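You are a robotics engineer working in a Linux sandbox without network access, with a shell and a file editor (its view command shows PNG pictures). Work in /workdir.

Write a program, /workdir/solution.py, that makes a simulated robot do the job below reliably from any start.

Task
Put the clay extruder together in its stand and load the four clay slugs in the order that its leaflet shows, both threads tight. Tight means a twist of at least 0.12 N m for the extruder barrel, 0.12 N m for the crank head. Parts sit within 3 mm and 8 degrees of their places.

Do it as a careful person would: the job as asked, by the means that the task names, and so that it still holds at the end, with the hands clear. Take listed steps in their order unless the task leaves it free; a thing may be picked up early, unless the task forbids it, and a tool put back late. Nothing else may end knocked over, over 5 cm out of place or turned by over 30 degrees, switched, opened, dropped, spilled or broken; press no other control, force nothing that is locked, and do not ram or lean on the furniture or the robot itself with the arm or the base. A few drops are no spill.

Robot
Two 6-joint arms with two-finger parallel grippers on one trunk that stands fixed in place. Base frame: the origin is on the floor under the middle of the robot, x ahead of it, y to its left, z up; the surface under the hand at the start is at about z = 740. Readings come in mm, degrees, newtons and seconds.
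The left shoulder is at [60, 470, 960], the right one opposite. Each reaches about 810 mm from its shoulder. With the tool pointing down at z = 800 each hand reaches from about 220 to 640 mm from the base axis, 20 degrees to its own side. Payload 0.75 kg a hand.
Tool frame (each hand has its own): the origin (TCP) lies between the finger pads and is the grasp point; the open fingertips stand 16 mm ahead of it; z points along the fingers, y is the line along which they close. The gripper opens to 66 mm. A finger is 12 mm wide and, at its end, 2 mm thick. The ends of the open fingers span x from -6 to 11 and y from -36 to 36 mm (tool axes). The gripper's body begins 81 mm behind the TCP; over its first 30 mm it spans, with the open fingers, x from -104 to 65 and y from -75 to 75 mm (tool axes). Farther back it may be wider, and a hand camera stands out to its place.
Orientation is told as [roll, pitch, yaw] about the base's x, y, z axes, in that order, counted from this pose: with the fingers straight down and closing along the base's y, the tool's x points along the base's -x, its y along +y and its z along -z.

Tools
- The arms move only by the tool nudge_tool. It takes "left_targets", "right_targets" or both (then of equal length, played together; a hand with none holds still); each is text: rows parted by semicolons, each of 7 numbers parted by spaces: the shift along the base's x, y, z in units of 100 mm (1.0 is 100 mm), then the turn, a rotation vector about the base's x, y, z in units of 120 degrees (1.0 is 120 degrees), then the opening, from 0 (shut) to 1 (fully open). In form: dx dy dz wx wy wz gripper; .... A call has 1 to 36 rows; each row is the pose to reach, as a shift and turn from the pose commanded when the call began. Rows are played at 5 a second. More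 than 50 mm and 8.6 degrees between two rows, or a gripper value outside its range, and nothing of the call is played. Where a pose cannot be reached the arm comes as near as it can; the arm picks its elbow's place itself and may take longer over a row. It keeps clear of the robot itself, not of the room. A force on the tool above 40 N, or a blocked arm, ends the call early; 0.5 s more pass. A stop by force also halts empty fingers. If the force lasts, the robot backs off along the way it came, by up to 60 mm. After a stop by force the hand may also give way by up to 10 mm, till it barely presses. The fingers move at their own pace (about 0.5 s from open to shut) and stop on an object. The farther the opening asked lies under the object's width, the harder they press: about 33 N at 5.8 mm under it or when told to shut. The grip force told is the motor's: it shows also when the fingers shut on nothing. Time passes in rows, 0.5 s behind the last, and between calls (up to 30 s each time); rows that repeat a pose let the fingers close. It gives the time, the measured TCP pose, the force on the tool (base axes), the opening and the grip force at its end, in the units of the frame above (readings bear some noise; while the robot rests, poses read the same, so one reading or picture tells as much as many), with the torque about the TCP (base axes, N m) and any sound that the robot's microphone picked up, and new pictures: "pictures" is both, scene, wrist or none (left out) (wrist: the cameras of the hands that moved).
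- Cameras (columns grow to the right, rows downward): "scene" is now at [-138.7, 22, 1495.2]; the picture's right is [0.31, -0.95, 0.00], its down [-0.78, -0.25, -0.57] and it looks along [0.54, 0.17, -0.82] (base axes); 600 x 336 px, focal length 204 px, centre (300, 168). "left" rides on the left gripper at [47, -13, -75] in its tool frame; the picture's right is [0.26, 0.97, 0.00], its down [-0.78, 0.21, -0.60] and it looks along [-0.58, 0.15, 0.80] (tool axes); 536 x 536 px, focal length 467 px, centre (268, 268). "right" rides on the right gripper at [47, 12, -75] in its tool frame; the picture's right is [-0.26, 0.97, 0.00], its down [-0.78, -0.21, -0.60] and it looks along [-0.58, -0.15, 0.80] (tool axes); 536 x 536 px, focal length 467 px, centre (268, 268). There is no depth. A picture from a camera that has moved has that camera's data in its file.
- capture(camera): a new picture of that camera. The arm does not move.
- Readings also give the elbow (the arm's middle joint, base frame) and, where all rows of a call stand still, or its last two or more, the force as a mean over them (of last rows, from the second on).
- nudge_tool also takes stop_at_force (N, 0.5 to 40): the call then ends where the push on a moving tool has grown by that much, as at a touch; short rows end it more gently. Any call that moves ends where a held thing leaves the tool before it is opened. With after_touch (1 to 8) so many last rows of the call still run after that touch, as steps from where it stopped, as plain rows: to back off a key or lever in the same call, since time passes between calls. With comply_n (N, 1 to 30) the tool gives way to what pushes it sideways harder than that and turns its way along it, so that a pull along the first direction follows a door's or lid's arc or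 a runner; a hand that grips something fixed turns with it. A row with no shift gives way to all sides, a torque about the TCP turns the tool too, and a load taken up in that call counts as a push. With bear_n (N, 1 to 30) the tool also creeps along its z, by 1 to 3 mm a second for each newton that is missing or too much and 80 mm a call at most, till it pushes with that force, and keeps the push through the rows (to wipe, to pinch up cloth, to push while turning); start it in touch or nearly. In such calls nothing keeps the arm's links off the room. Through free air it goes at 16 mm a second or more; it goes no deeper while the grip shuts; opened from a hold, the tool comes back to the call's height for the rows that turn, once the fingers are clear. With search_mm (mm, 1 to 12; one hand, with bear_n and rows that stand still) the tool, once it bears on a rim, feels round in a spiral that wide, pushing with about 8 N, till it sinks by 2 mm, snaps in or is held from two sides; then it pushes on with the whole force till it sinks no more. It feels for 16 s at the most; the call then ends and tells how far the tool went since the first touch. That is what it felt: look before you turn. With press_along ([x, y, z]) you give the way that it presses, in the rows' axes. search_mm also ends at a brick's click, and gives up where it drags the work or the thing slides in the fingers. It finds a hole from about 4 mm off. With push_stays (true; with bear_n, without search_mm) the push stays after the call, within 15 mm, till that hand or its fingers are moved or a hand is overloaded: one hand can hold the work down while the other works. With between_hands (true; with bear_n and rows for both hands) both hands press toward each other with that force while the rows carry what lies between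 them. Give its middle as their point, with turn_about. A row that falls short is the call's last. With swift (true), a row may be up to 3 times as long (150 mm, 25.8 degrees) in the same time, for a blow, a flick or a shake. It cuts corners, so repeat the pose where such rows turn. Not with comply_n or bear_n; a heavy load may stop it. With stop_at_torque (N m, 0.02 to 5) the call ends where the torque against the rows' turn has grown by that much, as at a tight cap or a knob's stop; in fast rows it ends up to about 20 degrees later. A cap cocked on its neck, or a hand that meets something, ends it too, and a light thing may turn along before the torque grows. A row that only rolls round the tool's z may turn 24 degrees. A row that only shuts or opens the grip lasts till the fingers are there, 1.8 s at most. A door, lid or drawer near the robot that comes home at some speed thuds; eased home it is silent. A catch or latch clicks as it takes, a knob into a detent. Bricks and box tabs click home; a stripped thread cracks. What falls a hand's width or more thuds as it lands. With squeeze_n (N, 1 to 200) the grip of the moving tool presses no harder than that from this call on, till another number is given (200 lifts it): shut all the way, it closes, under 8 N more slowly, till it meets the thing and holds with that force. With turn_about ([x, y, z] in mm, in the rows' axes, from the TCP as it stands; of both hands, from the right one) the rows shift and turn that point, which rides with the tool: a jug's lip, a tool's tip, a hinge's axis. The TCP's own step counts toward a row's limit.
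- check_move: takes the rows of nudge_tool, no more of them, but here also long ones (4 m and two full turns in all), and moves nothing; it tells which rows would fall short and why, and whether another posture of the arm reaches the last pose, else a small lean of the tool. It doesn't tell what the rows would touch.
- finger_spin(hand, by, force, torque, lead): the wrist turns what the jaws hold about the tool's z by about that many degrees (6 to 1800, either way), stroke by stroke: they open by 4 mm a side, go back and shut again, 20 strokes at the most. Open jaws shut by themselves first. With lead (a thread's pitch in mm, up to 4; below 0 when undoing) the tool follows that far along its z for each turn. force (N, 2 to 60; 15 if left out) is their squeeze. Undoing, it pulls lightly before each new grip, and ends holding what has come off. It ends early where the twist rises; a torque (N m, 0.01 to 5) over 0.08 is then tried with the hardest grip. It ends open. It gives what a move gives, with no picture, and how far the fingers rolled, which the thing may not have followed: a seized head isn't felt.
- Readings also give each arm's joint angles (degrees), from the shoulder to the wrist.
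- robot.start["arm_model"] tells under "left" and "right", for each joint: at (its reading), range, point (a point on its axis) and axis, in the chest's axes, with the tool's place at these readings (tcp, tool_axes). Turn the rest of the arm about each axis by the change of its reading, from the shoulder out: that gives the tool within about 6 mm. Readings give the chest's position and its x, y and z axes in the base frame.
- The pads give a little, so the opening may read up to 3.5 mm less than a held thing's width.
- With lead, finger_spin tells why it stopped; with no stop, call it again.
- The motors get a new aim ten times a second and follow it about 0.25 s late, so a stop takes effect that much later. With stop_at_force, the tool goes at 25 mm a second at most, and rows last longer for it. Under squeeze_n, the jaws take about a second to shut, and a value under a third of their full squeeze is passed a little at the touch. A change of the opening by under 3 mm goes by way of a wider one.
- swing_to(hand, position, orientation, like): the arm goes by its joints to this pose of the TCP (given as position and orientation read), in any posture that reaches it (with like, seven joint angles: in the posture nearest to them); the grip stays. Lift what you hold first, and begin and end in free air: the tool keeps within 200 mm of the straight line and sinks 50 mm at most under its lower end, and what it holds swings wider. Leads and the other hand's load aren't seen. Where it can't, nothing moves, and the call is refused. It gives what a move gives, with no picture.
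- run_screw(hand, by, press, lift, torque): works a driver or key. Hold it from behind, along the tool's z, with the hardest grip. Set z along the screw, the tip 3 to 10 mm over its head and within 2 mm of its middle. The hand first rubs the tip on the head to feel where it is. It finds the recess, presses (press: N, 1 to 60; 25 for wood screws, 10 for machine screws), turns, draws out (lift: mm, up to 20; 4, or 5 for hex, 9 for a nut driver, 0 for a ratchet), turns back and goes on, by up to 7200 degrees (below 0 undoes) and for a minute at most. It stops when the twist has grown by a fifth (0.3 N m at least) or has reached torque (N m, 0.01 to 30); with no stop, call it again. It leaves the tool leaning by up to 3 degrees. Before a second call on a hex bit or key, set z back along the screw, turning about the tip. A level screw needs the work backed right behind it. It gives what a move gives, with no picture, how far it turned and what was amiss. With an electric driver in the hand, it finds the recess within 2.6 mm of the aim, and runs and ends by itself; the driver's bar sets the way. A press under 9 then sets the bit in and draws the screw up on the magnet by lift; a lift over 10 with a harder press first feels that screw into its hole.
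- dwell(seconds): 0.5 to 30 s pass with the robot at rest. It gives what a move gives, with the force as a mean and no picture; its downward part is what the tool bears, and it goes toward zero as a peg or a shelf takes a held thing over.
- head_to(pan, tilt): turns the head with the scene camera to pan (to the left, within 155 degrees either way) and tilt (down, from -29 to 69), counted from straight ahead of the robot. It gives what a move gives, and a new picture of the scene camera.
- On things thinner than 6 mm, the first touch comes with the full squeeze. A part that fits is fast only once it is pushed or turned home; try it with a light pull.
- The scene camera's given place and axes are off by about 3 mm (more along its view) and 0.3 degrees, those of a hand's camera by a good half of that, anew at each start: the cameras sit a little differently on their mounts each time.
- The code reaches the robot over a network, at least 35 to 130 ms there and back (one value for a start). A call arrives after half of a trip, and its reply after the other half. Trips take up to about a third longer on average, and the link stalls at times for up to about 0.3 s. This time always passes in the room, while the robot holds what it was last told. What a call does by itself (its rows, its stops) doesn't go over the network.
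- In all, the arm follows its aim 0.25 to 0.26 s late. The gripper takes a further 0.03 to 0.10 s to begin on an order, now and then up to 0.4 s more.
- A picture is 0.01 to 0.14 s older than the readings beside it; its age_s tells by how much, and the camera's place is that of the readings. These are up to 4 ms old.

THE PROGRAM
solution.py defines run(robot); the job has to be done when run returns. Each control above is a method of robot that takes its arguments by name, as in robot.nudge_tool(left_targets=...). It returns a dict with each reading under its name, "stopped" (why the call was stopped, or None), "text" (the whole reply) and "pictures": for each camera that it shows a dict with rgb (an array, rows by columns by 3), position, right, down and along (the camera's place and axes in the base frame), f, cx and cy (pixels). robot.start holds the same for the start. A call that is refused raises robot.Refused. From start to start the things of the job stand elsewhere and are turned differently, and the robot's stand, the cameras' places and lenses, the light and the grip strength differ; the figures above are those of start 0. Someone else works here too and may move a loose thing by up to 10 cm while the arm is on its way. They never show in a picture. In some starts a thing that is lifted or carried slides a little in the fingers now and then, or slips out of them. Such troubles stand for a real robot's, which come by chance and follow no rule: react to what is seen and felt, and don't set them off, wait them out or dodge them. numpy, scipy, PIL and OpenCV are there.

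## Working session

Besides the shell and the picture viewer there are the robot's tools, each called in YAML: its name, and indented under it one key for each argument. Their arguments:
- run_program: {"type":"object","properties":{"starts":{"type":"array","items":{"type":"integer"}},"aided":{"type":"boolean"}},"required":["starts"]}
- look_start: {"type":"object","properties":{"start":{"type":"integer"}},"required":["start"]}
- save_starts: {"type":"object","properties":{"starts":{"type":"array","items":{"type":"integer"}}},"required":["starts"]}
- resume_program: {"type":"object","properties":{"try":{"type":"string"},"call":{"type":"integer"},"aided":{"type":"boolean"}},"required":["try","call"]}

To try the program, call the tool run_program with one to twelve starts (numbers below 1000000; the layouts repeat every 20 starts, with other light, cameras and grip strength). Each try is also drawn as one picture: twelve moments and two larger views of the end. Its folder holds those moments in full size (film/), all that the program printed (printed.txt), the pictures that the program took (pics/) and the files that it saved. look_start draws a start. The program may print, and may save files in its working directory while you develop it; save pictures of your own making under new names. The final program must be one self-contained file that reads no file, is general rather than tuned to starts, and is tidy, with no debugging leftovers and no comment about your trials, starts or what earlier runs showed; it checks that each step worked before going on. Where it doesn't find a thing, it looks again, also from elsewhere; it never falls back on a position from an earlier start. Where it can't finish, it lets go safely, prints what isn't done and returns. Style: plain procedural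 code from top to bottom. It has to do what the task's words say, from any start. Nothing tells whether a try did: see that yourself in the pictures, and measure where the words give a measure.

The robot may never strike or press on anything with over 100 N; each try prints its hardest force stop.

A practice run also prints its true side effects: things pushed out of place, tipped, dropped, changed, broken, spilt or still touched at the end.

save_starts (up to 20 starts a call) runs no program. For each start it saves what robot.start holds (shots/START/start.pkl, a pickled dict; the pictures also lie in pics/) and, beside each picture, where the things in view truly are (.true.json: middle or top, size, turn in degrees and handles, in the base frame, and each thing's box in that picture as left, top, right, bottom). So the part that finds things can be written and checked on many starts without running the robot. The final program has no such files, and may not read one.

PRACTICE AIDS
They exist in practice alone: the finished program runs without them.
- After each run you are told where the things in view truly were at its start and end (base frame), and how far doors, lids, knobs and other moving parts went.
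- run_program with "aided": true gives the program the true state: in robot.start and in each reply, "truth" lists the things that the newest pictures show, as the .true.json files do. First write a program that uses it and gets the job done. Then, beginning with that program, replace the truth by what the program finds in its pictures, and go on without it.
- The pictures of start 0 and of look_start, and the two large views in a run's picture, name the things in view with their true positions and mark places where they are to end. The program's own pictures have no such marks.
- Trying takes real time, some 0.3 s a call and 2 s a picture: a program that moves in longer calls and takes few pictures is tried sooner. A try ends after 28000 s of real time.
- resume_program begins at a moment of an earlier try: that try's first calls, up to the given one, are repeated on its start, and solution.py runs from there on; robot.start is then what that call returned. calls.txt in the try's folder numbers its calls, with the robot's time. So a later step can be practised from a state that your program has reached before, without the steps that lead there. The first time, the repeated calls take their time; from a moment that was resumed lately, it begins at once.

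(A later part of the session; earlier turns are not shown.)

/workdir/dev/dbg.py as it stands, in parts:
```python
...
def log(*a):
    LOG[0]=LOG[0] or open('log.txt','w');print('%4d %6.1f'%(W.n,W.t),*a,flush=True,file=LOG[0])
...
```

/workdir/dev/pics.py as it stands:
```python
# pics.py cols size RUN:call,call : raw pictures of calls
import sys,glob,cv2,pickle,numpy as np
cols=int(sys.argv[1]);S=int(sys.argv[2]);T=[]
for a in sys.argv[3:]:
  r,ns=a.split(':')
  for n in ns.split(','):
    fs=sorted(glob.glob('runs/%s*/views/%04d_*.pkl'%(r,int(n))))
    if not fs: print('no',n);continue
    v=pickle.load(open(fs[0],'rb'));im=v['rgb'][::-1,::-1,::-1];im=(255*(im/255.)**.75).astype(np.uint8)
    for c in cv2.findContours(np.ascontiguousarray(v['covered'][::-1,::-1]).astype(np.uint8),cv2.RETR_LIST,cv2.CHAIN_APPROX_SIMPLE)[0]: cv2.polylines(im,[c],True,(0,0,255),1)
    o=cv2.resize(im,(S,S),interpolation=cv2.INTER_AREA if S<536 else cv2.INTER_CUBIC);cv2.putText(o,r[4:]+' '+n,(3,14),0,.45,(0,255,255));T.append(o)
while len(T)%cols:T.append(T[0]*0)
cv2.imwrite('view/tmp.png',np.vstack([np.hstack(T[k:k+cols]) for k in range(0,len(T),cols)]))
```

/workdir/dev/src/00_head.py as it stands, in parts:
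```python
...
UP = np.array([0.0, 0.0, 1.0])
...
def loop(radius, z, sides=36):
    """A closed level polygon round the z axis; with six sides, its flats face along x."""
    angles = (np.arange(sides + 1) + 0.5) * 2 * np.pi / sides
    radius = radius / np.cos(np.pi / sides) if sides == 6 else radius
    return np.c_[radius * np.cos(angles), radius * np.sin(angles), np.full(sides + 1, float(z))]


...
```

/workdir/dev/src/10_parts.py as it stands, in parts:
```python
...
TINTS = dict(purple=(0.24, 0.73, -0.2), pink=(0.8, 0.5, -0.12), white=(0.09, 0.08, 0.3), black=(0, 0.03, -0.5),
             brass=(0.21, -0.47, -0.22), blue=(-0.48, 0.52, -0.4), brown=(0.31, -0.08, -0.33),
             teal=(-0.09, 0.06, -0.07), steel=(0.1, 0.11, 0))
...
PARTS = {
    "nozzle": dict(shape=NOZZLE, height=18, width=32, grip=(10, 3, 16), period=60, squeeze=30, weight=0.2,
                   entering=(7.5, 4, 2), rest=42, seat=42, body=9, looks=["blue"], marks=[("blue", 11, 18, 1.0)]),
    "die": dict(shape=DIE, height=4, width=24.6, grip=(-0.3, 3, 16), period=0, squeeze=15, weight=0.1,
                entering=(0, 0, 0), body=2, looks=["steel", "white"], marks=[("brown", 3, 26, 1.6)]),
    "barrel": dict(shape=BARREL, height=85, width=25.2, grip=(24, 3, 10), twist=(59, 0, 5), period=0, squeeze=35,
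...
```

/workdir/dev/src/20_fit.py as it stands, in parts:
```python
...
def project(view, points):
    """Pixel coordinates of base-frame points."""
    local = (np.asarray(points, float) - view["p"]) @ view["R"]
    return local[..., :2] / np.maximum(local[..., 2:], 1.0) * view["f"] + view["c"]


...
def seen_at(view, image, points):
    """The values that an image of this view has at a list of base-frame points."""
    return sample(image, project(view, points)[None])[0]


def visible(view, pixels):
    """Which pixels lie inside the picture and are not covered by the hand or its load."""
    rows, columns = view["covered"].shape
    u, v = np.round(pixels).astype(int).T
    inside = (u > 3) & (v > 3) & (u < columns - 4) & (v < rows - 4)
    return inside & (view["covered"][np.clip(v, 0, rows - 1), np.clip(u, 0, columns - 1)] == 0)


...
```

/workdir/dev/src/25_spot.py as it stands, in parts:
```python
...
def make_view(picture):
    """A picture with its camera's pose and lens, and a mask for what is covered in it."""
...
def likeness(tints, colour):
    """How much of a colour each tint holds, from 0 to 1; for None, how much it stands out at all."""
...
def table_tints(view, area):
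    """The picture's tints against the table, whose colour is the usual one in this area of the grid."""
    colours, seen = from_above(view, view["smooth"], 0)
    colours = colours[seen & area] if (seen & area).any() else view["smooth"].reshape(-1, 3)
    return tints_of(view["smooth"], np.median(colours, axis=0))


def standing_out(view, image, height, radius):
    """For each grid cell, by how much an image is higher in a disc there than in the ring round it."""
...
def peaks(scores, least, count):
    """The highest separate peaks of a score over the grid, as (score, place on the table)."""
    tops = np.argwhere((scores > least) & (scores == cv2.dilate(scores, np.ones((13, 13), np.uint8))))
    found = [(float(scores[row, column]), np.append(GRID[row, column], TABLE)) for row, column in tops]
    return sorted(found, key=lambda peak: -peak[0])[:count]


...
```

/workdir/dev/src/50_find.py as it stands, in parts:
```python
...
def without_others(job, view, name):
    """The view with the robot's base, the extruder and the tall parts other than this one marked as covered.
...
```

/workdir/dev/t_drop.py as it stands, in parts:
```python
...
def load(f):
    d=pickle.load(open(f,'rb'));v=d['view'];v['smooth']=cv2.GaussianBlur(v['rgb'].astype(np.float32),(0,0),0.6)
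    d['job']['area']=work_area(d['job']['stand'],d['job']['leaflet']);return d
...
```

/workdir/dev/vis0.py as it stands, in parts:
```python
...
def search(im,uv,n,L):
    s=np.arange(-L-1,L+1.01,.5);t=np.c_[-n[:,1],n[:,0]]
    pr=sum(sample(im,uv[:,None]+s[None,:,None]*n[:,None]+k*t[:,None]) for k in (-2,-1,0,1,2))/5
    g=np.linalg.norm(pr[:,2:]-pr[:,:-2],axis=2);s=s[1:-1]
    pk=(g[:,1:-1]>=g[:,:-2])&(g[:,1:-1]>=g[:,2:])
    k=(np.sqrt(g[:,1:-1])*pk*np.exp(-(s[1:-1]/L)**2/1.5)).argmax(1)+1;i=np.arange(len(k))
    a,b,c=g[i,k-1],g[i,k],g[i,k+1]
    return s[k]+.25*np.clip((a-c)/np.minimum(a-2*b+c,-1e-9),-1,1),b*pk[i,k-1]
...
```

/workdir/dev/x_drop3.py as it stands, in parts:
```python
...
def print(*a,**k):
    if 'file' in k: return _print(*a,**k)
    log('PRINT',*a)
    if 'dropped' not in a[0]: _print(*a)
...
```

```bash
cd /workdir && awk '$1>=425 && $1<=500' runs/041_start283/log.txt | cut -c1-220 | grep -v "steer\|rise" | head -90
```

```text
 425  874.3   travel right 6s miss [0.9 0.1 0.6]
 426  875.4 locate   black
 426  875.4 look_at  left [320.   56.  747.5] 270 0.00
 427  880.0   travel left 5s miss [-1.1  0.1  1.7]
 428  880.8   fit fit_part share 0.32 n 39 p [181.9  99.6 740. ] r [0. 0. 0.] sd [0.9 1.  2.4 0.5 0.5 0. ] from [184.  98. 740.]
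 428  880.8   fit fit_part share 0.41 n 72 p [235.6 120.8 739.2] r [ 0. -0. -0.] sd [0.3 0.5 2.  0.5 0.5 0. ] from [232. 122. 740.]
 428  880.8   fit fit_part share 0.98 n 53 p [328.9  60.  738.8] r [0. 0. 0.] sd [0.6 1.  1.9 0.5 0.5 0. ] from [326.  66. 740.]
 428  880.8   plan  black -> {score=7.50 arm=right R=R[-84.9 138.3  15. ]}
 429  886.0   travel left 5s miss [1.6 1.3 1.1]
 429  886.0 pick  right black (8 3 16) R[-84.9 138.3  15. ]
 430  892.6   travel right 7s miss [1.2 0.7 0.6]
 431  893.3   fit fit_part share 0.02 n 126 p [325.2  51.5 738.4] r [0. 0. 0.] sd [0.9 1.1 1.5 0.5 0.5 0. ] from [328.9  60.  738.8]
 431  893.3 pick TROUBLE the black slug is no longer where it was
 431  893.3 PRINT Trouble with the black slug: the black slug is no longer where it was
 431  893.3 recover 
 433  896.0   fingers 66.0 -> 65.9 0.0
 435  905.0   travel right 6s miss [-0.1 -0.8  0.6]
 436  906.1 locate   black
 436  906.1 look_at  left [276.   14.  747.5] 270 0.00
 437  911.0   travel left 5s miss [-0.6  0.   1.5]
 438  911.7   fit fit_part share 0.20 n 51 p [152.5  37.5 740. ] r [-0.  0.  0.] sd [1.  1.2 2.4 0.5 0.5 0. ] from [152.  38. 740.]
 438  911.7   fit fit_part share 0.22 n 59 p [167.8  81.9 740.3] r [0. 0. 0.] sd [0.6 0.7 2.3 0.5 0.5 0. ] from [150.  74. 740.]
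 438  911.7   fit fit_part share 0.47 n 50 p [218.6 102.5 740.2] r [-0.  0.  0.] sd [0.2 0.5 2.  0.5 0.5 0. ] from [218.  98. 740.]
 438  911.7 look_at  left [328.9  60.  747.5] 270 0.00
 439  914.8   travel left 3s miss [0.9 0.4 2.5]
 440  915.6   fit fit_part share 0.98 n 54 p [285.3  17.7 738.7] r [0. 0. 0.] sd [0.5 1.1 1.9 0.5 0.5 0. ] from [284.  24. 740.]
 440  915.6   fit fit_part share 0.51 n 39 p [218.2  98.4 740.3] r [ 0.  0. -0.] sd [0.2 0.7 2.4 0.5 0.5 0. ] from [220.  92. 740.]
 440  915.6   fit fit_part share 0.70 n 29 p [663.1 -89.5 740.8] r [-0.  0. -0.] sd [4.1 2.4 2.1 0.5 0.5 0. ] from [656. -92. 740.]
 440  915.6 look_at  left [285.3  17.7 747.5] 270 0.00
 441  918.8   travel left 3s miss [-1.4 -0.1  1.9]
 442  919.5   fit fit_part share 0.18 n 60 p [167.9  43.2 740. ] r [ 0. -0. -0.] sd [0.7 1.  2.3 0.5 0.5 0. ] from [156.  36. 740.]
 442  919.5   fit fit_part share 0.22 n 71 p [166.4  77.  740. ] r [0. 0. 0.] sd [0.7 0.8 2.2 0.5 0.5 0. ] from [154.  72. 740.]
 442  919.5   fit fit_part share 0.41 n 51 p [223.5 103.5 739.3] r [-0.  0.  0.] sd [0.2 0.6 2.1 0.5 0.5 0. ] from [224. 100. 740.]
 442  919.5 look_at  left [468.  302.  747.5] 270 0.00
 443  923.8   travel left 4s miss [1.4 0.  1.9]
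 444  924.6   fit fit_part share 0.44 n 62 p [408.6 302.5 739.9] r [-0. -0. -0.] sd [0.8 0.4 2.1 0.5 0.5 0. ] from [410. 300. 740.]
 444  924.6   fit fit_part share 0.53 n 35 p [669.8 131.4 741.3] r [-0.  0.  0.] sd [3.4 2.  2.2 0.5 0.5 0. ] from [668. 126. 740.]
 444  924.6   fit fit_part share 0.43 n 60 p [425.6 332.  738.9] r [-0.  0.  0.] sd [0.9 0.3 2.1 0.5 0.5 0. ] from [410. 328. 740.]
 445  928.1   travel left 4s miss [1.3 1.  2.1]
 445  928.1 look_at  right [546.  -28.  747.5] 270 0.00
 446  932.9   travel right 5s miss [ 0.4  2.  -0. ]
 447  933.7   fit fit_part share 0.60 n 23 p [476.4 -82.4 740.2] r [-0.  0. -0.] sd [0.9 0.4 2.5 0.5 0.5 0. ] from [464. -90. 740.]
 447  933.7   fit fit_part share 0.82 n 17 p [518.7 -80.7 740.2] r [ 0.  0. -0.] sd [1.5 0.4 2.5 0.5 0.5 0. ] from [500. -92. 740.]
 447  933.7   fit fit_part share 0.58 n 33 p [663.6 -76.3 740.4] r [-0.   0.1 -0. ] sd [2.9 0.7 2.2 0.5 0.5 0. ] from [656. -76. 740.]
 447  933.7 look_at  right [205.  -10.3 747.5] 270 70.00
 448  939.4   travel right 6s miss [0.7 0.6 0.6]
 449  940.2   fit fit_part share 0.28 n 62 p [232.2 -63.5 740. ] r [-0.  0. -0.] sd [0.7 0.5 2.3 0.5 0.5 0. ] from [234. -64. 740.]
 449  940.2   fit fit_part share 0.25 n 41 p [174.6 -81.8 740.2] r [ 0. -0. -0.] sd [1.4 0.7 2.3 0.5 0.5 0. ] from [172. -78. 740.]
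 449  940.2   fit fit_part share 0.28 n 45 p [174.4 -81.1 740. ] r [-0. -0. -0.] sd [1.4 0.5 2.3 0.5 0.5 0. ] from [192. -86. 740.]
 450  947.5   travel right 7s miss [ 1.3 -0.6 -0.2]
 450  947.5 look_at  left [205.  139.7 747.5] 270 -70.00
 451  954.1   travel left 7s miss [-0.6  0.7  1.2]
 452  955.0   fit fit_part share 0.40 n 64 p [236.9 199.  739.3] r [ 0.1 -0.  -0. ] sd [0.6 0.4 2.1 0.5 0.5 0. ] from [230. 184. 740.]
 452  955.0   fit fit_part share 0.46 n 46 p [174.   92.3 740.3] r [-0.  0. -0.] sd [1.3 1.6 2.3 0.5 0.5 0. ] from [170.  94. 740.]
 452  955.0   fit fit_part share 0.41 n 54 p [173.5 170.9 740.7] r [-0. -0. -0.] sd [1.4 0.7 2.3 0.5 0.5 0. ] from [176. 168. 740.]
 453  961.9   travel left 7s miss [0.6 1.1 1.1]
 453  961.9 look_at  right [ 205.  -160.3  747.5] 270 70.00
 454  968.6   travel right 7s miss [1.5 0.8 1.4]
 455  969.4   fit fit_part share 0.53 n 63 p [ 223.3 -222.8  740.3] r [ 0.  0. -0.] sd [0.6 0.4 2.  0.5 0.5 0. ] from [ 238. -226.  740.]
 455  969.4   fit fit_part share 0.58 n 62 p [ 233.9 -213.7  738.4] r [ 0.  0. -0.] sd [0.5 0.5 2.  0.5 0.5 0. ] from [ 228. -196.  740.]
 455  969.4   fit fit_part share 0.35 n 53 p [ 175.6 -187.   739.2] r [ 0. -0. -0.] sd [1.3 0.8 2.3 0.5 0.5 0. ] from [ 174. -186.  740.]
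 456  976.2   travel right 7s miss [ 1.2  0.  -0.8]
 456  976.2 look_at  left [205.  289.7 747.5] 270 -70.00
 457  982.5   travel left 6s miss [-0.3  0.4  1.4]
 458  983.3   fit fit_part share 0.57 n 54 p [197.7 300.9 740.1] r [-0. -0.  0.] sd [0.5 0.8 2.2 0.5 0.5 0. ] from [182. 290. 740.]
 458  983.3   fit fit_part share 0.39 n 48 p [176.7 240.1 740.1] r [-0.  0.  0.] sd [0.7 1.5 2.3 0.5 0.5 0. ] from [176. 250. 740.]
 458  983.3   fit fit_part share 0.54 n 54 p [199.4 299.5 740.2] r [-0.1 -0.  -0. ] sd [0.5 0.8 2.2 0.5 0.5 0. ] from [208. 310. 740.]
 459  989.7   travel left 6s miss [0.1 0.9 2.1]
 459  989.7 look_at  right [ 205.  -310.3  747.5] 270 70.00
 460  995.2   travel right 6s miss [ 0.6 -0.5  0. ]
 461  996.0   fit fit_part share 0.48 n 53 p [ 174.  -304.2  739.9] r [0. 0. 0.] sd [0.3 1.  2.2 0.5 0.5 0. ] from [ 184. -318.  740.]
 461  996.0   fit fit_part share 0.51 n 20 p [278.5  -8.5 741.1] r [-0. -0.  0.] sd [1.  3.8 2.3 0.5 0.5 0. ] from [280.   0. 740.]
 461  996.0 look_at  right [395.2 -10.3 747.5] 270 0.00
 462 1000.4   travel right 4s miss [1.7 0.2 0.9]
 463 1001.1   fit fit_part share 0.98 n 57 p [284.5  16.5 739.7] r [-0.1  0.  -0. ] sd [0.2 0.9 1.7 0.5 0.5 0. ] from [286.  10. 740.]
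 463 1001.1   fit fit_part share 0.61 n 23 p [432.4 304.9 739.9] r [ 0. -0.  0.] sd [1.6 3.8 2.2 0.5 0.5 0. ] from [426. 288. 740.]
 463 1001.1   fit fit_part share 0.53 n 32 p [664.5  35.9 740.6] r [ 0. -0. -0.] sd [3.7 1.5 2.2 0.5 0.5 0. ] from [662.  32. 740.]
 464 1006.2   travel right 5s miss [ 1.  -0.9  0.2]
 464 1006.2 look_at  left [284.5  16.5 747.5] 270 0.00
 465 1010.9   travel left 5s miss [-1.   0.6  1.1]
 466 1011.6   fit fit_part share 0.15 n 68 p [162.2  43.9 740.2] r [ 0. -0. -0.] sd [0.8 1.1 2.3 0.5 0.5 0. ] from [154.  34. 740.]
 466 1011.6   fit fit_part share 0.24 n 61 p [167.6  77.6 740. ] r [ 0.1  0.  -0. ] sd [0.7 0.8 2.3 0.5 0.5 0. ] from [156.  72. 740.]
 466 1011.6   fit fit_part share 0.47 n 61 p [225.9 100.  741. ] r [-0.   0.1  0. ] sd [0.2 0.4 2.  0.5 0.5 0. ] from [224.  98. 740.]
 466 1011.6 look_at  left [395.2 139.7 747.5] 270 0.00
 467 1015.1   travel left 4s miss [0.1 0.8 1.8]
 468 1015.9   fit fit_part share 0.00 n 0 p [ 652. -158.  740.] r [0. 0. 0.] sd [9.  9.  2.5 0.5 0.5 0. ] from [ 652. -158.  740.]
 468 1015.9   fit fit_part share 0.51 n 33 p [678.4 137.3 738.9] r [-0.  0.  0.] sd [4.  1.  2.2 0.5 0.5 0. ] from [668. 140. 740.]
 468 1015.9   fit fit_part share 0.52 n 32 p [688.5 108.  741.7] r [ 0.  0. -0.] sd [4.  1.3 2.2 0.5 0.5 0. ] from [668. 114. 740.]
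 469 1020.1   travel left 4s miss [-0.1  0.9  2.1]
 469 1020.1 look_at  right [ 395.2 -160.3  747.5] 270 0.00
```

```bash
cd /workdir && cat dev/src/25_spot.py; python3 dev/pics.py 3 536 041_start283:438,440,442
```

```text
# ---------------------------------------------------------------- finding things by their colours

CELL = 2.0
GRID = np.stack(np.meshgrid(np.arange(120, 780, CELL), np.arange(-560, 560, CELL), indexing="ij"), -1)


def make_view(picture):
    """A picture with its camera's pose and lens, and a mask for what is covered in it."""
    left, _, right = np.linalg.svd(np.array([picture["right"], picture["down"], picture["along"]]).T)
    rgb = np.asarray(picture["rgb"], np.float32)
    return dict(R=left @ right, p=np.array(picture["position"], float), f=picture["f"],
                c=np.array([picture["cx"], picture["cy"]]) - 0.5, smooth=cv2.GaussianBlur(rgb, (0, 0), 0.6),
                covered=np.zeros(rgb.shape[:2], np.uint8))


def tints_of(colours, background):
    """Tints against a background colour. Darkness counts for less, since shade darkens everything."""
    red, green, blue = np.moveaxis(np.log((colours + 8) / (background + 8)), -1, 0)
    brightness = (red + green + blue) / 3
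    return np.stack([red - green, blue - green, np.maximum(brightness, 0.35 * brightness)], -1).astype(np.float32)


def likeness(tints, colour):
    """How much of a colour each tint holds, from 0 to 1; for None, how much it stands out at all."""
    if colour is None:
        return np.clip(np.linalg.norm(tints, axis=-1) / 0.2 - 0.3, 0, 1)
    wanted = np.array(TINTS[colour], np.float32)
    along = tints @ wanted / (wanted @ wanted)
    across = np.linalg.norm(tints - along[..., None] * wanted, axis=-1)
    return np.clip(along, 0, 1) * np.exp(-(across / (0.05 + 0.3 * np.linalg.norm(wanted))) ** 2)


def from_above(view, image, height):
    """An image of this view redrawn over the grid, as it would be if all lay at this height over the table."""
    pixels = project(view, np.dstack([GRID, np.full(GRID.shape[:2], TABLE + height)]))
    seen = visible(view, pixels.reshape(-1, 2)).reshape(GRID.shape[:2])
    return sample(image, pixels), seen


def table_tints(view, area):
    """The picture's tints against the table, whose colour is the usual one in this area of the grid."""
    colours, seen = from_above(view, view["smooth"], 0)
    colours = colours[seen & area] if (seen & area).any() else view["smooth"].reshape(-1, 3)
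    return tints_of(view["smooth"], np.median(colours, axis=0))


def standing_out(view, image, height, radius):
    """For each grid cell, by how much an image is higher in a disc there than in the ring round it."""
    values, seen = from_above(view, image, height)
    steps = np.arange(-int((radius + 12) / CELL), int((radius + 12) / CELL) + 1) * CELL
    distance = np.hypot(*np.meshgrid(steps, steps))
    disc, ring = distance <= 0.8 * radius, (distance > radius + 4) & (distance <= radius + 12)
    return cv2.filter2D((values * seen).astype(np.float32), -1, disc / disc.sum() - ring / ring.sum())


def peaks(scores, least, count):
    """The highest separate peaks of a score over the grid, as (score, place on the table)."""
    tops = np.argwhere((scores > least) & (scores == cv2.dilate(scores, np.ones((13, 13), np.uint8))))
    found = [(float(scores[row, column]), np.append(GRID[row, column], TABLE)) for row, column in tops]
    return sorted(found, key=lambda peak: -peak[0])[:count]


def work_area(stand, leaflet):
    """How likely a part is at each grid cell: 1 round the stand, less far out or beside the leaflet, 0 behind that."""
    behind, aside = np.moveaxis((GRID - leaflet[1][:2]) @ leaflet[0][:2, :2], -1, 0)
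    open_table = np.where(behind < -6, 1, 0.5 * (behind < 90) * (np.abs(np.abs(aside) - 275) < 60))
    local = np.abs((GRID - stand[1][:2]) @ stand[0][:2, :2])
    fading = np.clip(1 - np.maximum(local[..., 1] - 285, 0) / 150, 0.3, 1)
    return (fading * open_table * (local.max(2) < 420) * (local.max(2) > 25)).astype(np.float32)


def spot(job, view, marks):
    """Where the picture shows something with these marks, as (score, place), the best first."""
    tints = table_tints(view, job["area"] == 1)
    scores = [weight * standing_out(view, likeness(tints, colour), height, radius)
              for colour, height, radius, weight in marks]
    return peaks(sum(scores) * (scores[0] > 0.06) * job["area"], 0.12, 3)


def spot_in_shade(job, view):
    """Where something in the base's shade is lighter than all else that lies so far from the base."""
    values, seen = from_above(view, np.log(view["smooth"].mean(2) + 8), 12)
    usual = np.ma.median(np.ma.array(values, mask=~seen), axis=1).filled(0)
    strip = (GRID[..., 0] > BASE_EDGE) & (GRID[..., 0] < SHADE_EDGE)
    return peaks(cv2.blur((values - usual[:, None]) * seen, (7, 7)) * strip * job["area"], 0.15, 2)


def find_stand(view):
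    """The stand's pose from afar, or None."""
    teal = from_above(view, likeness(table_tints(view, np.abs(GRID - [420, 0]).max(2) < 170), "teal"), 14)[0]
    scores = 2 * cv2.blur(teal, (70, 50)) - cv2.blur(teal, (100, 80))
    fits = [fit_shape(view, STAND, turn(UP * yaw), place, [15, 15, 2, 0.2, 0.2, 10], 4)
            for _, place in peaks(scores, 0.15, 2) for yaw in range(-45, 46, 15)]
    best = max(fits, key=lambda fit: fit["share"], default=None)
    if not best or best["share"] <= 0.45:
        return None
    return turn(UP * heading(best["R"][:, 0])), np.append(best["p"][:2], TABLE)


def find_leaflet(view, stand):
    """The pose of the leaflet behind the stand, or None. Its two dark green drawings tell it from others."""
    dark = [*itertools.product([0], (-113, -128, -175, -190), (24, 50, 77)), (0, 170, 215), (0, 130, 212)]
    paper = [*itertools.product([0], (-98, -20, 20, 80, 120, 180), (24, 50, 77)), (0, -130, 8), (0, -180, 8)]
    brightness = np.log(view["smooth"].mean(2) + 8)
    places = stand + np.array(list(itertools.product(range(80, 320, 5), range(-160, 160, 5), [0])))
    trials = []
    for R in (turn(UP * yaw) for yaw in range(-30, 31, 4)):
        light, shade = (sample(brightness, project(view, places[:, None] + np.array(marks) @ (R @ PAGE).T))
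                        for marks in (paper, dark))
        scores = light.mean(1) - light.std(1) - shade.mean(1) - shade.std(1) / 2
        trials.append((scores.max(), R, places[scores.argmax()]))
    trials.sort(key=lambda trial: -trial[0])
    fits = [fit_shape(view, LEAFLET, R, p, [10, 10, 3, 0.3, 0.3, 4]) for _, R, p in trials[:4]]
    best = max(fits, key=lambda fit: fit["share"])
    return (best["R"], best["p"]) if best["share"] > 0.7 else None


def read_order(view, leaflet):
    """The slugs' colours as the leaflet's steps 5 to 8 show them, or None if that isn't clear."""
    R, p = leaflet
    patch = np.array(list(itertools.product([0], range(-5, 6), range(-5, 6))))
    shown = []
    for icon in SLUG_ICONS:
        slug, paper = (seen_at(view, view["smooth"], p + (patch + icon + shift) @ (R @ PAGE).T)
                       for shift in ([0, 0, 0], [0, 5, -28]))
        red, blue, brightness = tints_of(slug, np.median(paper, axis=0)).mean(0)
        shown.append("pink" if red > 0.17 else "purple" if blue > 0.13 else "black" if brightness < -0.17 else "white")
    return shown if sorted(shown) == sorted(SLUG_COLOURS) else None


def clutter(job, view):
    """Whatever stands about, as (corners, R, p): low things for small spots, high ones for larger dark patches."""
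    tints = table_tints(view, job["area"] == 1)
    spots = standing_out(view, likeness(tints, None), 8, 12) * (job["area"] > 0)
    found = [(SMALL_THING, np.eye(3), place) for _, place in peaks(spots, 0.45, 40)]
    dark, seen = from_above(view, (tints[..., 2] < -0.22).astype(np.uint8), 0)
    dark = cv2.morphologyEx(dark * seen, cv2.MORPH_OPEN, np.ones((5, 5), np.uint8))
    for column, row, width, depth, _ in cv2.connectedComponentsWithStats(dark)[2][1:]:
        if 60 < CELL * min(depth, width) and CELL * max(depth, width) < 170:
            corner = np.append(GRID[row, column], TABLE)
            found.append((box(corner, corner + [CELL * depth, CELL * width, 65]), np.eye(3), np.zeros(3)))
    return found
```

View /workdir/view/tmp.png

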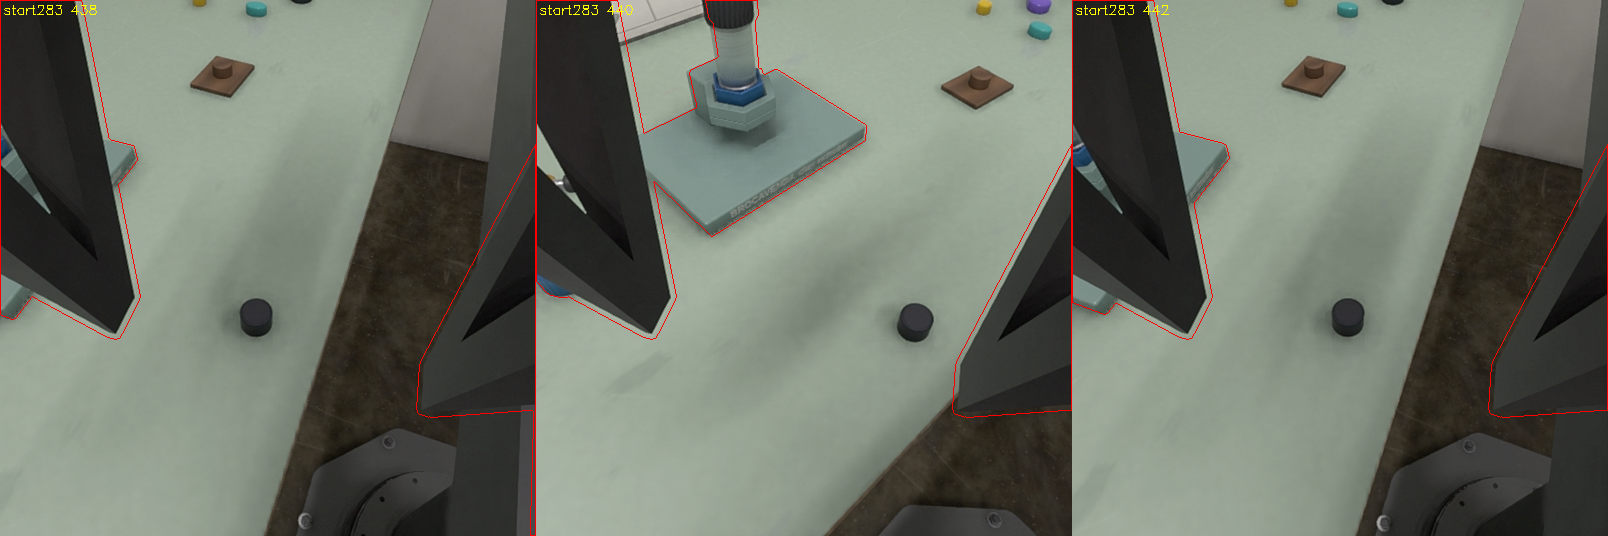

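```bash
cd /workdir && cat dev/t_spot.py; cat dev/t.py | head -30; ls runs | tail -40 | tr '\n' ' '; cat dev/e1.py; ls shots | wc -l
```

```text
# rank of the true place among the head's spots, over all runs' first survey pictures
import sys,glob,pickle,json,cv2,re;sys.path.insert(0,'/workdir');sys.path.insert(0,'/workdir/dev')
from t_scene import *
import solution
if len(sys.argv)>1: TINTS['black']=eval(sys.argv[1])
for d in sorted(glob.glob('runs/02[126]_*')):
    s=int(d.split('start')[1]);th=truth(s%20)
    cks=sorted(glob.glob(d+'/ck/*nozzle.pkl'))
    f=sorted(glob.glob(d+'/pics/*_scene.png'))[1][:-4]
    j=json.load(open(f+'.json'));j=j.get('camera',j);j['rgb']=cv2.imread(f+'.png')[...,::-1];v=make_view(j)
    job=pickle.load(open(cks[0],'rb'));out=''
    for n in ('black','barrel','white'):
        if N[n] not in th: continue
        c=spot(job,without_others(job,v,n),n);out+=' '+n+':'
        out+=' '.join('%.2f%s'%(sc,'*' if np.linalg.norm(p[:2]-th[N[n]]['centre'][:2])<25 else '') for sc,p in c[:3])
    print(s,out)
from fing import *
polys={87:POLY,89:[[(140,240),(189,355),(195,395),(90,380)],[(430,275),(349,357),(333,319),(345,190)]],
 90:[[(200,290),(230,360),(241,388),(140,360)],[(390,280),(313,365),(299,326),(305,200)]],
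 88:[[(95,240),(151,363),(155,406),(50,395)],[(470,265),(383,349),(366,311),(385,180)]]}
for run,h,off in(('006_start0','right',0),('005_start11','right',-46),('005_start11','left',-23)):
    st,log=pickle.load(open(f'runs/{run}/log.pkl','rb'));D=[]
    for i in (87,88,89,90):
        r=log[i+off]['r'];c=corners(r['pictures'][h],h,polys[i]);D.append((r[h+'_opening'],c[[0,1,2,3,6,7,8,9]].reshape(4,2),r))
    for k,sg in enumerate((-1,-1,1,1)):
        def f(X):
            o=[]
            for g,c,r in D[:3 if k<1 else 4]:
                s=1 if h=='right' else -1
                uv=535-proj(r['pictures'][h],toolcam(r,h),np.array([X[0],-s*sg*(X[1]+g/2),X[2]]))
                if h=='left':uv[0]=535-uv[0]
                o.append(uv-c[k])
            return np.concatenate(o)
        s=least_squares(f,[0,0,16],loss='soft_l1');print(run,h,'ABCD'[k],s.x,np.abs(s.fun).max().round(1))
036_start229 036_start232 036_start234 036_start237 036_start238 036_start239 037_start221 037_start229 037_start237 037_start238 038_start204 038_start211 038_start237 038_start238 039_start237 040_start241 040_start243 040_start244 040_start246 040_start248 040_start250 040_start251 040_start253 040_start255 040_start256 040_start257 040_start259 041_start260 041_start262 041_start265 041_start267 041_start269 041_start272 041_start274 041_start278 041_start283 041_start286 041_start291 041_start295 042_start278 _add_part=add_part
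def add_part(job,name):
    checkpoint(job,name);_add_part(job,name)
_screw=screw
def screw(job,name):
    checkpoint(job,name+'_in');_screw(job,name)
_calibrate=calibrate
def calibrate(job):
    log('stand',brief(job['stand']),job['order']);_calibrate(job);log('stand',brief(job['stand']),[a['offsets'] for a in job['arms']])
run=guarded(run)
20
```

```bash
cd /workdir && cat > dev/an60.py <<'E'
# score and rank of the true spot in the hand's (and head's) pictures
import sys,glob,pickle,json,cv2,re,os,numpy as np
for f in sorted(glob.glob('dev/src/*.py')): exec(open(f).read())
D=[]
for d in sorted(glob.glob('runs/03[1-6]_*')+glob.glob('runs/04[01]_*')):
    if not os.path.exists(d+'/log.txt') or not glob.glob(d+'/ck/*'): continue
    cks=sorted(glob.glob(d+'/ck/*'));name=None;best={};calls=[]
    def flush():
        if name and best:
            n=max(best);sh,p=best[n]
            if sh>0.8: D.append((d,name,first,calls[:],p))
    for l in open(d+'/log.txt'):
        w=l.split()
        if len(w)<4 or not w[0].isdigit(): continue
        if w[2]=='locate' and 'TROUBLE' not in l: flush();name=w[3];best={};calls=[];first=int(w[0])
        elif w[2] in('pick','turn_over','recover'): flush();name=None
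        elif name and w[2:4]==['fit','fit_part']:
            n=int(w[0]);sh=float(w[5]);cnt=int(w[7]);p=np.array(re.search(r' p \[(.*?)\]',l).group(1).split(),float)
            if n not in calls: calls.append(n)
            if cnt>25 and sh>best.get(n,(0,))[0]: best[n]=sh,p
out=[]
for d,name,first,calls,p in D:
    ck=[c for c in sorted(glob.glob(d+'/ck/*')) if int(os.path.basename(c)[:4])<=first]
    if not ck: continue
    out.append((d,name,first,calls,p,ck[-1]))
pickle.dump(out,open('dev/an60.pkl','wb'));print(len(out))
E
python3 dev/an60.py; head -5 runs/041_start283/calls.txt; ls runs/041_start283/pics | head -5; cat dev/pics.py
```

```text
263
1 0.8 s swing_to
2 1.6 s swing_to
3 4.6 s nudge_tool
4 8.7 s nudge_tool
5 10.0 s head_to
000_left.json
000_left.png
000_right.json
000_right.png
000_scene.json
# pics.py cols size RUN:call,call : raw pictures of calls
import sys,glob,cv2,pickle,numpy as np
cols=int(sys.argv[1]);S=int(sys.argv[2]);T=[]
for a in sys.argv[3:]:
  r,ns=a.split(':')
  for n in ns.split(','):
    fs=sorted(glob.glob('runs/%s*/views/%04d_*.pkl'%(r,int(n))))
    if not fs: print('no',n);continue
    v=pickle.load(open(fs[0],'rb'));im=v['rgb'][::-1,::-1,::-1];im=(255*(im/255.)**.75).astype(np.uint8)
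    for c in cv2.findContours(np.ascontiguousarray(v['covered'][::-1,::-1]).astype(np.uint8),cv2.RETR_LIST,cv2.CHAIN_APPROX_SIMPLE)[0]: cv2.polylines(im,[c],True,(0,0,255),1)
    o=cv2.resize(im,(S,S),interpolation=cv2.INTER_AREA if S<536 else cv2.INTER_CUBIC);cv2.putText(o,r[4:]+' '+n,(3,14),0,.45,(0,255,255));T.append(o)
while len(T)%cols:T.append(T[0]*0)
cv2.imwrite('view/tmp.png',np.vstack([np.hstack(T[k:k+cols]) for k in range(0,len(T),cols)]))
```

```bash
cd /workdir && cat > dev/an61.py <<'E'
import sys,glob,pickle,json,cv2,re,os,numpy as np
for f in sorted(glob.glob('dev/src/*.py')): exec(open(f).read())
out=pickle.load(open('dev/an60.pkl','rb'));R={}
for d,name,first,calls,p,ck in out:
    job=pickle.load(open(ck,'rb'))
    if 'area' not in job: continue
    for n in calls:
        fs=sorted(glob.glob(d+'/views/%04d_*.pkl'%n))
        if not fs: continue
        v=pickle.load(open(fs[0],'rb'));v['smooth']=cv2.GaussianBlur(v['rgb'].astype(np.float32),(0,0),0.6)
        top=p+UP*PARTS[name]['height'];px=project(v,top[None])
        if not visible(v,px)[0] or np.abs(px-268).max()>200: continue
        tints=table_tints(v,job['area']==1)
        sc=[w*standing_out(v,likeness(tints,c),h,r) for c,h,r,w in PARTS[name]['marks']]
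        pk=peaks(sum(sc)*(sc[0]>0.06)*job['area'],0.02,12)
        k=[i for i,(s,q) in enumerate(pk) if np.linalg.norm((q-p)[:2])<18]
        t=np.median(seen_at(v,tints,p+UP*PARTS[name]['height']+loop(5,0,12)),axis=0)
        R.setdefault(name,[]).append((d[5:],n,k[0] if k else -1,pk[k[0]][0] if k else 0,t))
for name,L in R.items():
    s=np.array([x[3] for x in L]);print(name,len(L),'score pct',np.percentile(s,[0,10,50,90]).round(2),'ranks',np.bincount([x[2]+1 for x in L]))
    for x in L:
        if x[2]!=0 or x[3]<0.25: print('   ',x[0],x[1],x[2],round(x[3],2),x[4].round(2))
pickle.dump(R,open('dev/an61.pkl','wb'))
print(np.array([x[4] for x in R['black']]).round(2))
E
python3 dev/an61.py
```

```text
crank 49 score pct [0.53 0.7  0.78 0.82] ranks [ 0 48  1]
    041_start295 30 1 0.53 [0.05 0.03 0.09]
barrel 41 score pct [0.39 0.42 0.51 0.57] ranks [ 0 16 15  6  4]
    040_start241 32 1 0.49 [ 0.08  0.11 -0.43]
    040_start241 116 1 0.49 [ 0.08  0.11 -0.43]
    040_start244 35 2 0.53 [ 0.11  0.13 -0.38]
    040_start244 87 2 0.53 [ 0.11  0.13 -0.39]
    040_start248 32 3 0.49 [ 0.1   0.12 -0.45]
    040_start248 85 3 0.48 [ 0.09  0.13 -0.46]
    040_start250 32 1 0.44 [ 0.11  0.13 -0.4 ]
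    040_start251 94 2 0.49 [ 0.06  0.11 -0.39]
    040_start253 33 1 0.47 [ 0.11  0.14 -0.35]
    040_start253 88 1 0.47 [ 0.1   0.14 -0.36]
    040_start256 32 1 0.55 [ 0.08  0.13 -0.38]
    040_start256 93 2 0.54 [ 0.07  0.13 -0.38]
    040_start257 102 1 0.42 [ 0.1   0.13 -0.36]
    041_start260 33 1 0.39 [ 0.1   0.14 -0.33]
    041_start260 111 1 0.4 [ 0.1   0.14 -0.34]
    041_start262 33 2 0.53 [ 0.1   0.12 -0.54]
    041_start262 94 2 0.53 [ 0.11  0.15 -0.54]
    041_start265 33 3 0.46 [ 0.06  0.11 -0.52]
    041_start265 89 3 0.47 [ 0.06  0.1  -0.53]
    041_start267 33 1 0.55 [ 0.09  0.13 -0.41]
    041_start267 86 1 0.54 [ 0.09  0.12 -0.4 ]
    041_start272 33 1 0.41 [ 0.1   0.13 -0.35]
    041_start272 99 1 0.41 [ 0.09  0.13 -0.34]
    041_start274 35 1 0.64 [ 0.07  0.11 -0.45]
    041_start291 32 1 0.51 [ 0.08  0.12 -0.4 ]
nozzle 24 score pct [0.44 0.56 0.63 0.67] ranks [ 0 24]
die 27 score pct [0.13 0.75 0.83 0.86] ranks [ 0 26  1]
    040_start241 83 1 0.14 [ 0.12  0.1  -0.03]
    040_start241 85 0 0.13 [ 0.12  0.1  -0.05]
purple 25 score pct [0.71 0.75 0.8  0.86] ranks [ 0 25]
white 26 score pct [0.   0.28 0.74 0.89] ranks [ 1 24  0  0  0  0  0  0  0  0  0  1]
    040_start246 318 0 0.2 [0.1  0.08 0.06]
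    040_start248 299 -1 0 [ 0.1   0.07 -0.04]
    040_start248 302 10 0.11 [ 0.1   0.08 -0.11]
pink 25 score pct [0.88 0.9  0.94 0.96] ranks [ 0 25]
black 25 score pct [0.35 0.4  0.48 0.58] ranks [ 0 22  1  2]
    041_start272 354 1 0.41 [ 0.13  0.19 -0.42]
    041_start283 428 2 0.41 [ 0.12  0.19 -0.47]
    041_start283 497 2 0.42 [ 0.13  0.19 -0.45]
piston 23 score pct [0.54 0.56 0.59 0.73] ranks [ 0 23]
[[ 0.11  0.17 -0.39]
 [ 0.1   0.19 -0.48]
 [ 0.12  0.19 -0.43]
 [ 0.1   0.17 -0.37]
 [ 0.12  0.17 -0.43]
 [ 0.13  0.2  -0.44]
 [ 0.1   0.17 -0.37]
 [ 0.08  0.16 -0.41]
 [ 0.09  0.16 -0.38]
 [ 0.09  0.18 -0.37]
 [ 0.1   0.19 -0.41]
 [ 0.13  0.19 -0.43]
 [ 0.1   0.17 -0.43]
 [ 0.11  0.17 -0.43]
 [ 0.11  0.19 -0.4 ]
 [ 0.11  0.19 -0.44]
 [ 0.11  0.18 -0.4 ]
 [ 0.13  0.19 -0.41]
 [ 0.13  0.19 -0.42]
 [ 0.1   0.18 -0.43]
 [ 0.12  0.19 -0.47]
 [ 0.13  0.19 -0.45]
 [ 0.11  0.18 -0.38]
 [ 0.11  0.16 -0.36]
 [ 0.11  0.18 -0.4 ]]
```

```bash
cd /workdir && ls runs/041_start283/pics | grep scene | head -12 | tr '\n' ' '; cat runs/041_start283/pics/$(ls runs/041_start283/pics | grep scene.json | sed -n 3p); echo; grep -n head_to runs/041_start283/calls.txt | head; grep locate runs/041_start283/log.txt | head -5
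```

```text
000_scene.json 000_scene.png 006_scene.json 006_scene.png 038_scene.json 038_scene.png 107_scene.json 107_scene.png 124_scene.json 124_scene.png 157_scene.json 157_scene.png {"position": [-135.9, 0.1, 1494.5], "right": [0.002, -1.0, 0.0], "down": [-0.8283, -0.0017, -0.5603], "along": [0.5603, 0.0011, -0.8283], "f": 271.7, "cx": 300.0, "cy": 168.0, "age_s": 0.037}
5:5 10.0 s head_to
28:28 73.4 s head_to
82:82 217.8 s head_to
97:97 248.1 s head_to
126:126 321.0 s head_to
346:346 700.2 s head_to
372:372 758.0 s head_to
401:401 820.7 s head_to
426:426 875.4 s head_to
436:436 906.1 s head_to
  28   73.4 locate   crank
  30   78.3 locate   barrel
  53  164.8 locate   nozzle
  82  217.8 locate   die
  97  248.1 locate   die
```

```bash
cd /workdir && cat > dev/an62.py <<'E'
import sys,glob,pickle,json,cv2,re,os,numpy as np
for f in sorted(glob.glob('dev/src/*.py')): exec(open(f).read())
out=pickle.load(open('dev/an60.pkl','rb'));V=[]
for d,name,first,calls,p,ck in out:
    if name not in('black','barrel'): continue
    job=pickle.load(open(ck,'rb'))
    if 'area' not in job: continue
    heads=[int(l.split()[0]) for l in open(d+'/calls.txt') if 'head_to' in l];sc=sorted(glob.glob(d+'/pics/*_scene.png'))[1:]
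    k=max(i for i,h in enumerate(heads) if h<=first)
    if len(sc)==len(heads):
        f=sc[k][:-4];j=json.load(open(f+'.json'));j['rgb']=cv2.imread(f+'.png')[...,::-1]
        V.append((name,'head',d,first,without_others(job,make_view(j),name),job,p))
    for n in calls:
        fs=sorted(glob.glob(d+'/views/%04d_*.pkl'%n))
        if not fs: continue
        v=pickle.load(open(fs[0],'rb'));v['smooth']=cv2.GaussianBlur(v['rgb'].astype(np.float32),(0,0),0.6)
        px=project(v,(p+UP*PARTS[name]['height'])[None])
        if visible(v,px)[0] and np.abs(px-268).max()<200: V.append((name,'hand',d,n,v,job,p))
for cand in ((0,.03,-.5),(.04,.09,-.48),(.07,.13,-.45),(.1,.17,-.43)):
    TINTS['black']=cand;R={}
    for name,kind,d,n,v,job,p in V:
        tints=table_tints(v,job['area']==1)
        sc=[w*standing_out(v,likeness(tints,c),h,r) for c,h,r,w in PARTS[name]['marks']]
        pk=peaks(sum(sc)*(sc[0]>0.06)*job['area'],0.02,12)
        k=[i for i,(s,q) in enumerate(pk) if np.linalg.norm((q-p)[:2])<30]
        other=[s for i,(s,q) in enumerate(pk) if i not in k]
        R.setdefault((name,kind),[]).append((k[0] if k else -1,pk[k[0]][0] if k else 0,other[0] if other else 0))
    print(cand)
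    for key,L in R.items():
        L=np.array(L);print('  ',key,len(L),'score',np.percentile(L[:,1],[0,10,50]).round(2),'other',np.percentile(L[:,2],[50,90,100]).round(2),'ranks',np.bincount(L[:,0].astype(int)+1))
E
python3 dev/an62.py
```

```text
(0, 0.03, -0.5)
   ('barrel', 'head') 47 score [0.31 0.45 0.56] other [0.41 0.56 0.59] ranks [ 0 41  5  1]
   ('barrel', 'hand') 41 score [0.43 0.45 0.55] other [0.36 0.55 0.78] ranks [ 0 36  3  2]
   ('black', 'head') 24 score [0.  0.5 0.6] other [0.29 0.36 0.38] ranks [ 1 23]
   ('black', 'hand') 25 score [0.35 0.4  0.48] other [0.24 0.5  0.6 ] ranks [ 0 22  1  2]
(0.04, 0.09, -0.48)
   ('barrel', 'head') 47 score [0.27 0.4  0.54] other [0.44 0.56 0.59] ranks [ 0 37  5  1  2  1  0  1]
   ('barrel', 'hand') 41 score [0.51 0.55 0.67] other [0.37 0.62 0.82] ranks [ 0 38  3]
   ('black', 'head') 24 score [0.   0.39 0.53] other [0.4  0.47 0.54] ranks [ 1 19  4]
   ('black', 'hand') 25 score [0.5  0.55 0.61] other [0.27 0.55 0.61] ranks [ 0 24  1]
(0.07, 0.13, -0.45)
   ('barrel', 'head') 47 score [0.   0.35 0.52] other [0.45 0.55 0.59] ranks [ 2 30  9  1  3  2]
   ('barrel', 'hand') 41 score [0.51 0.56 0.72] other [0.38 0.64 0.79] ranks [ 0 39  2]
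   ('black', 'head') 24 score [0.   0.25 0.41] other [0.46 0.53 0.57] ranks [ 2 10 11  1]
   ('black', 'hand') 25 score [0.64 0.66 0.72] other [0.27 0.48 0.56] ranks [ 0 25]
(0.1, 0.17, -0.43)
   ('barrel', 'head') 47 score [0.   0.28 0.49] other [0.42 0.52 0.58] ranks [ 2 31  6  2  3  2  1]
   ('barrel', 'hand') 41 score [0.45 0.46 0.7 ] other [0.38 0.6  0.71] ranks [ 0 39  2]
   ('black', 'head') 24 score [0.   0.   0.27] other [0.41 0.48 0.52] ranks [4 7 3 3 3 1 0 1 1 0 0 0 1]
   ('black', 'hand') 25 score [0.71 0.72 0.79] other [0.24 0.45 0.52] ranks [ 0 25]
```

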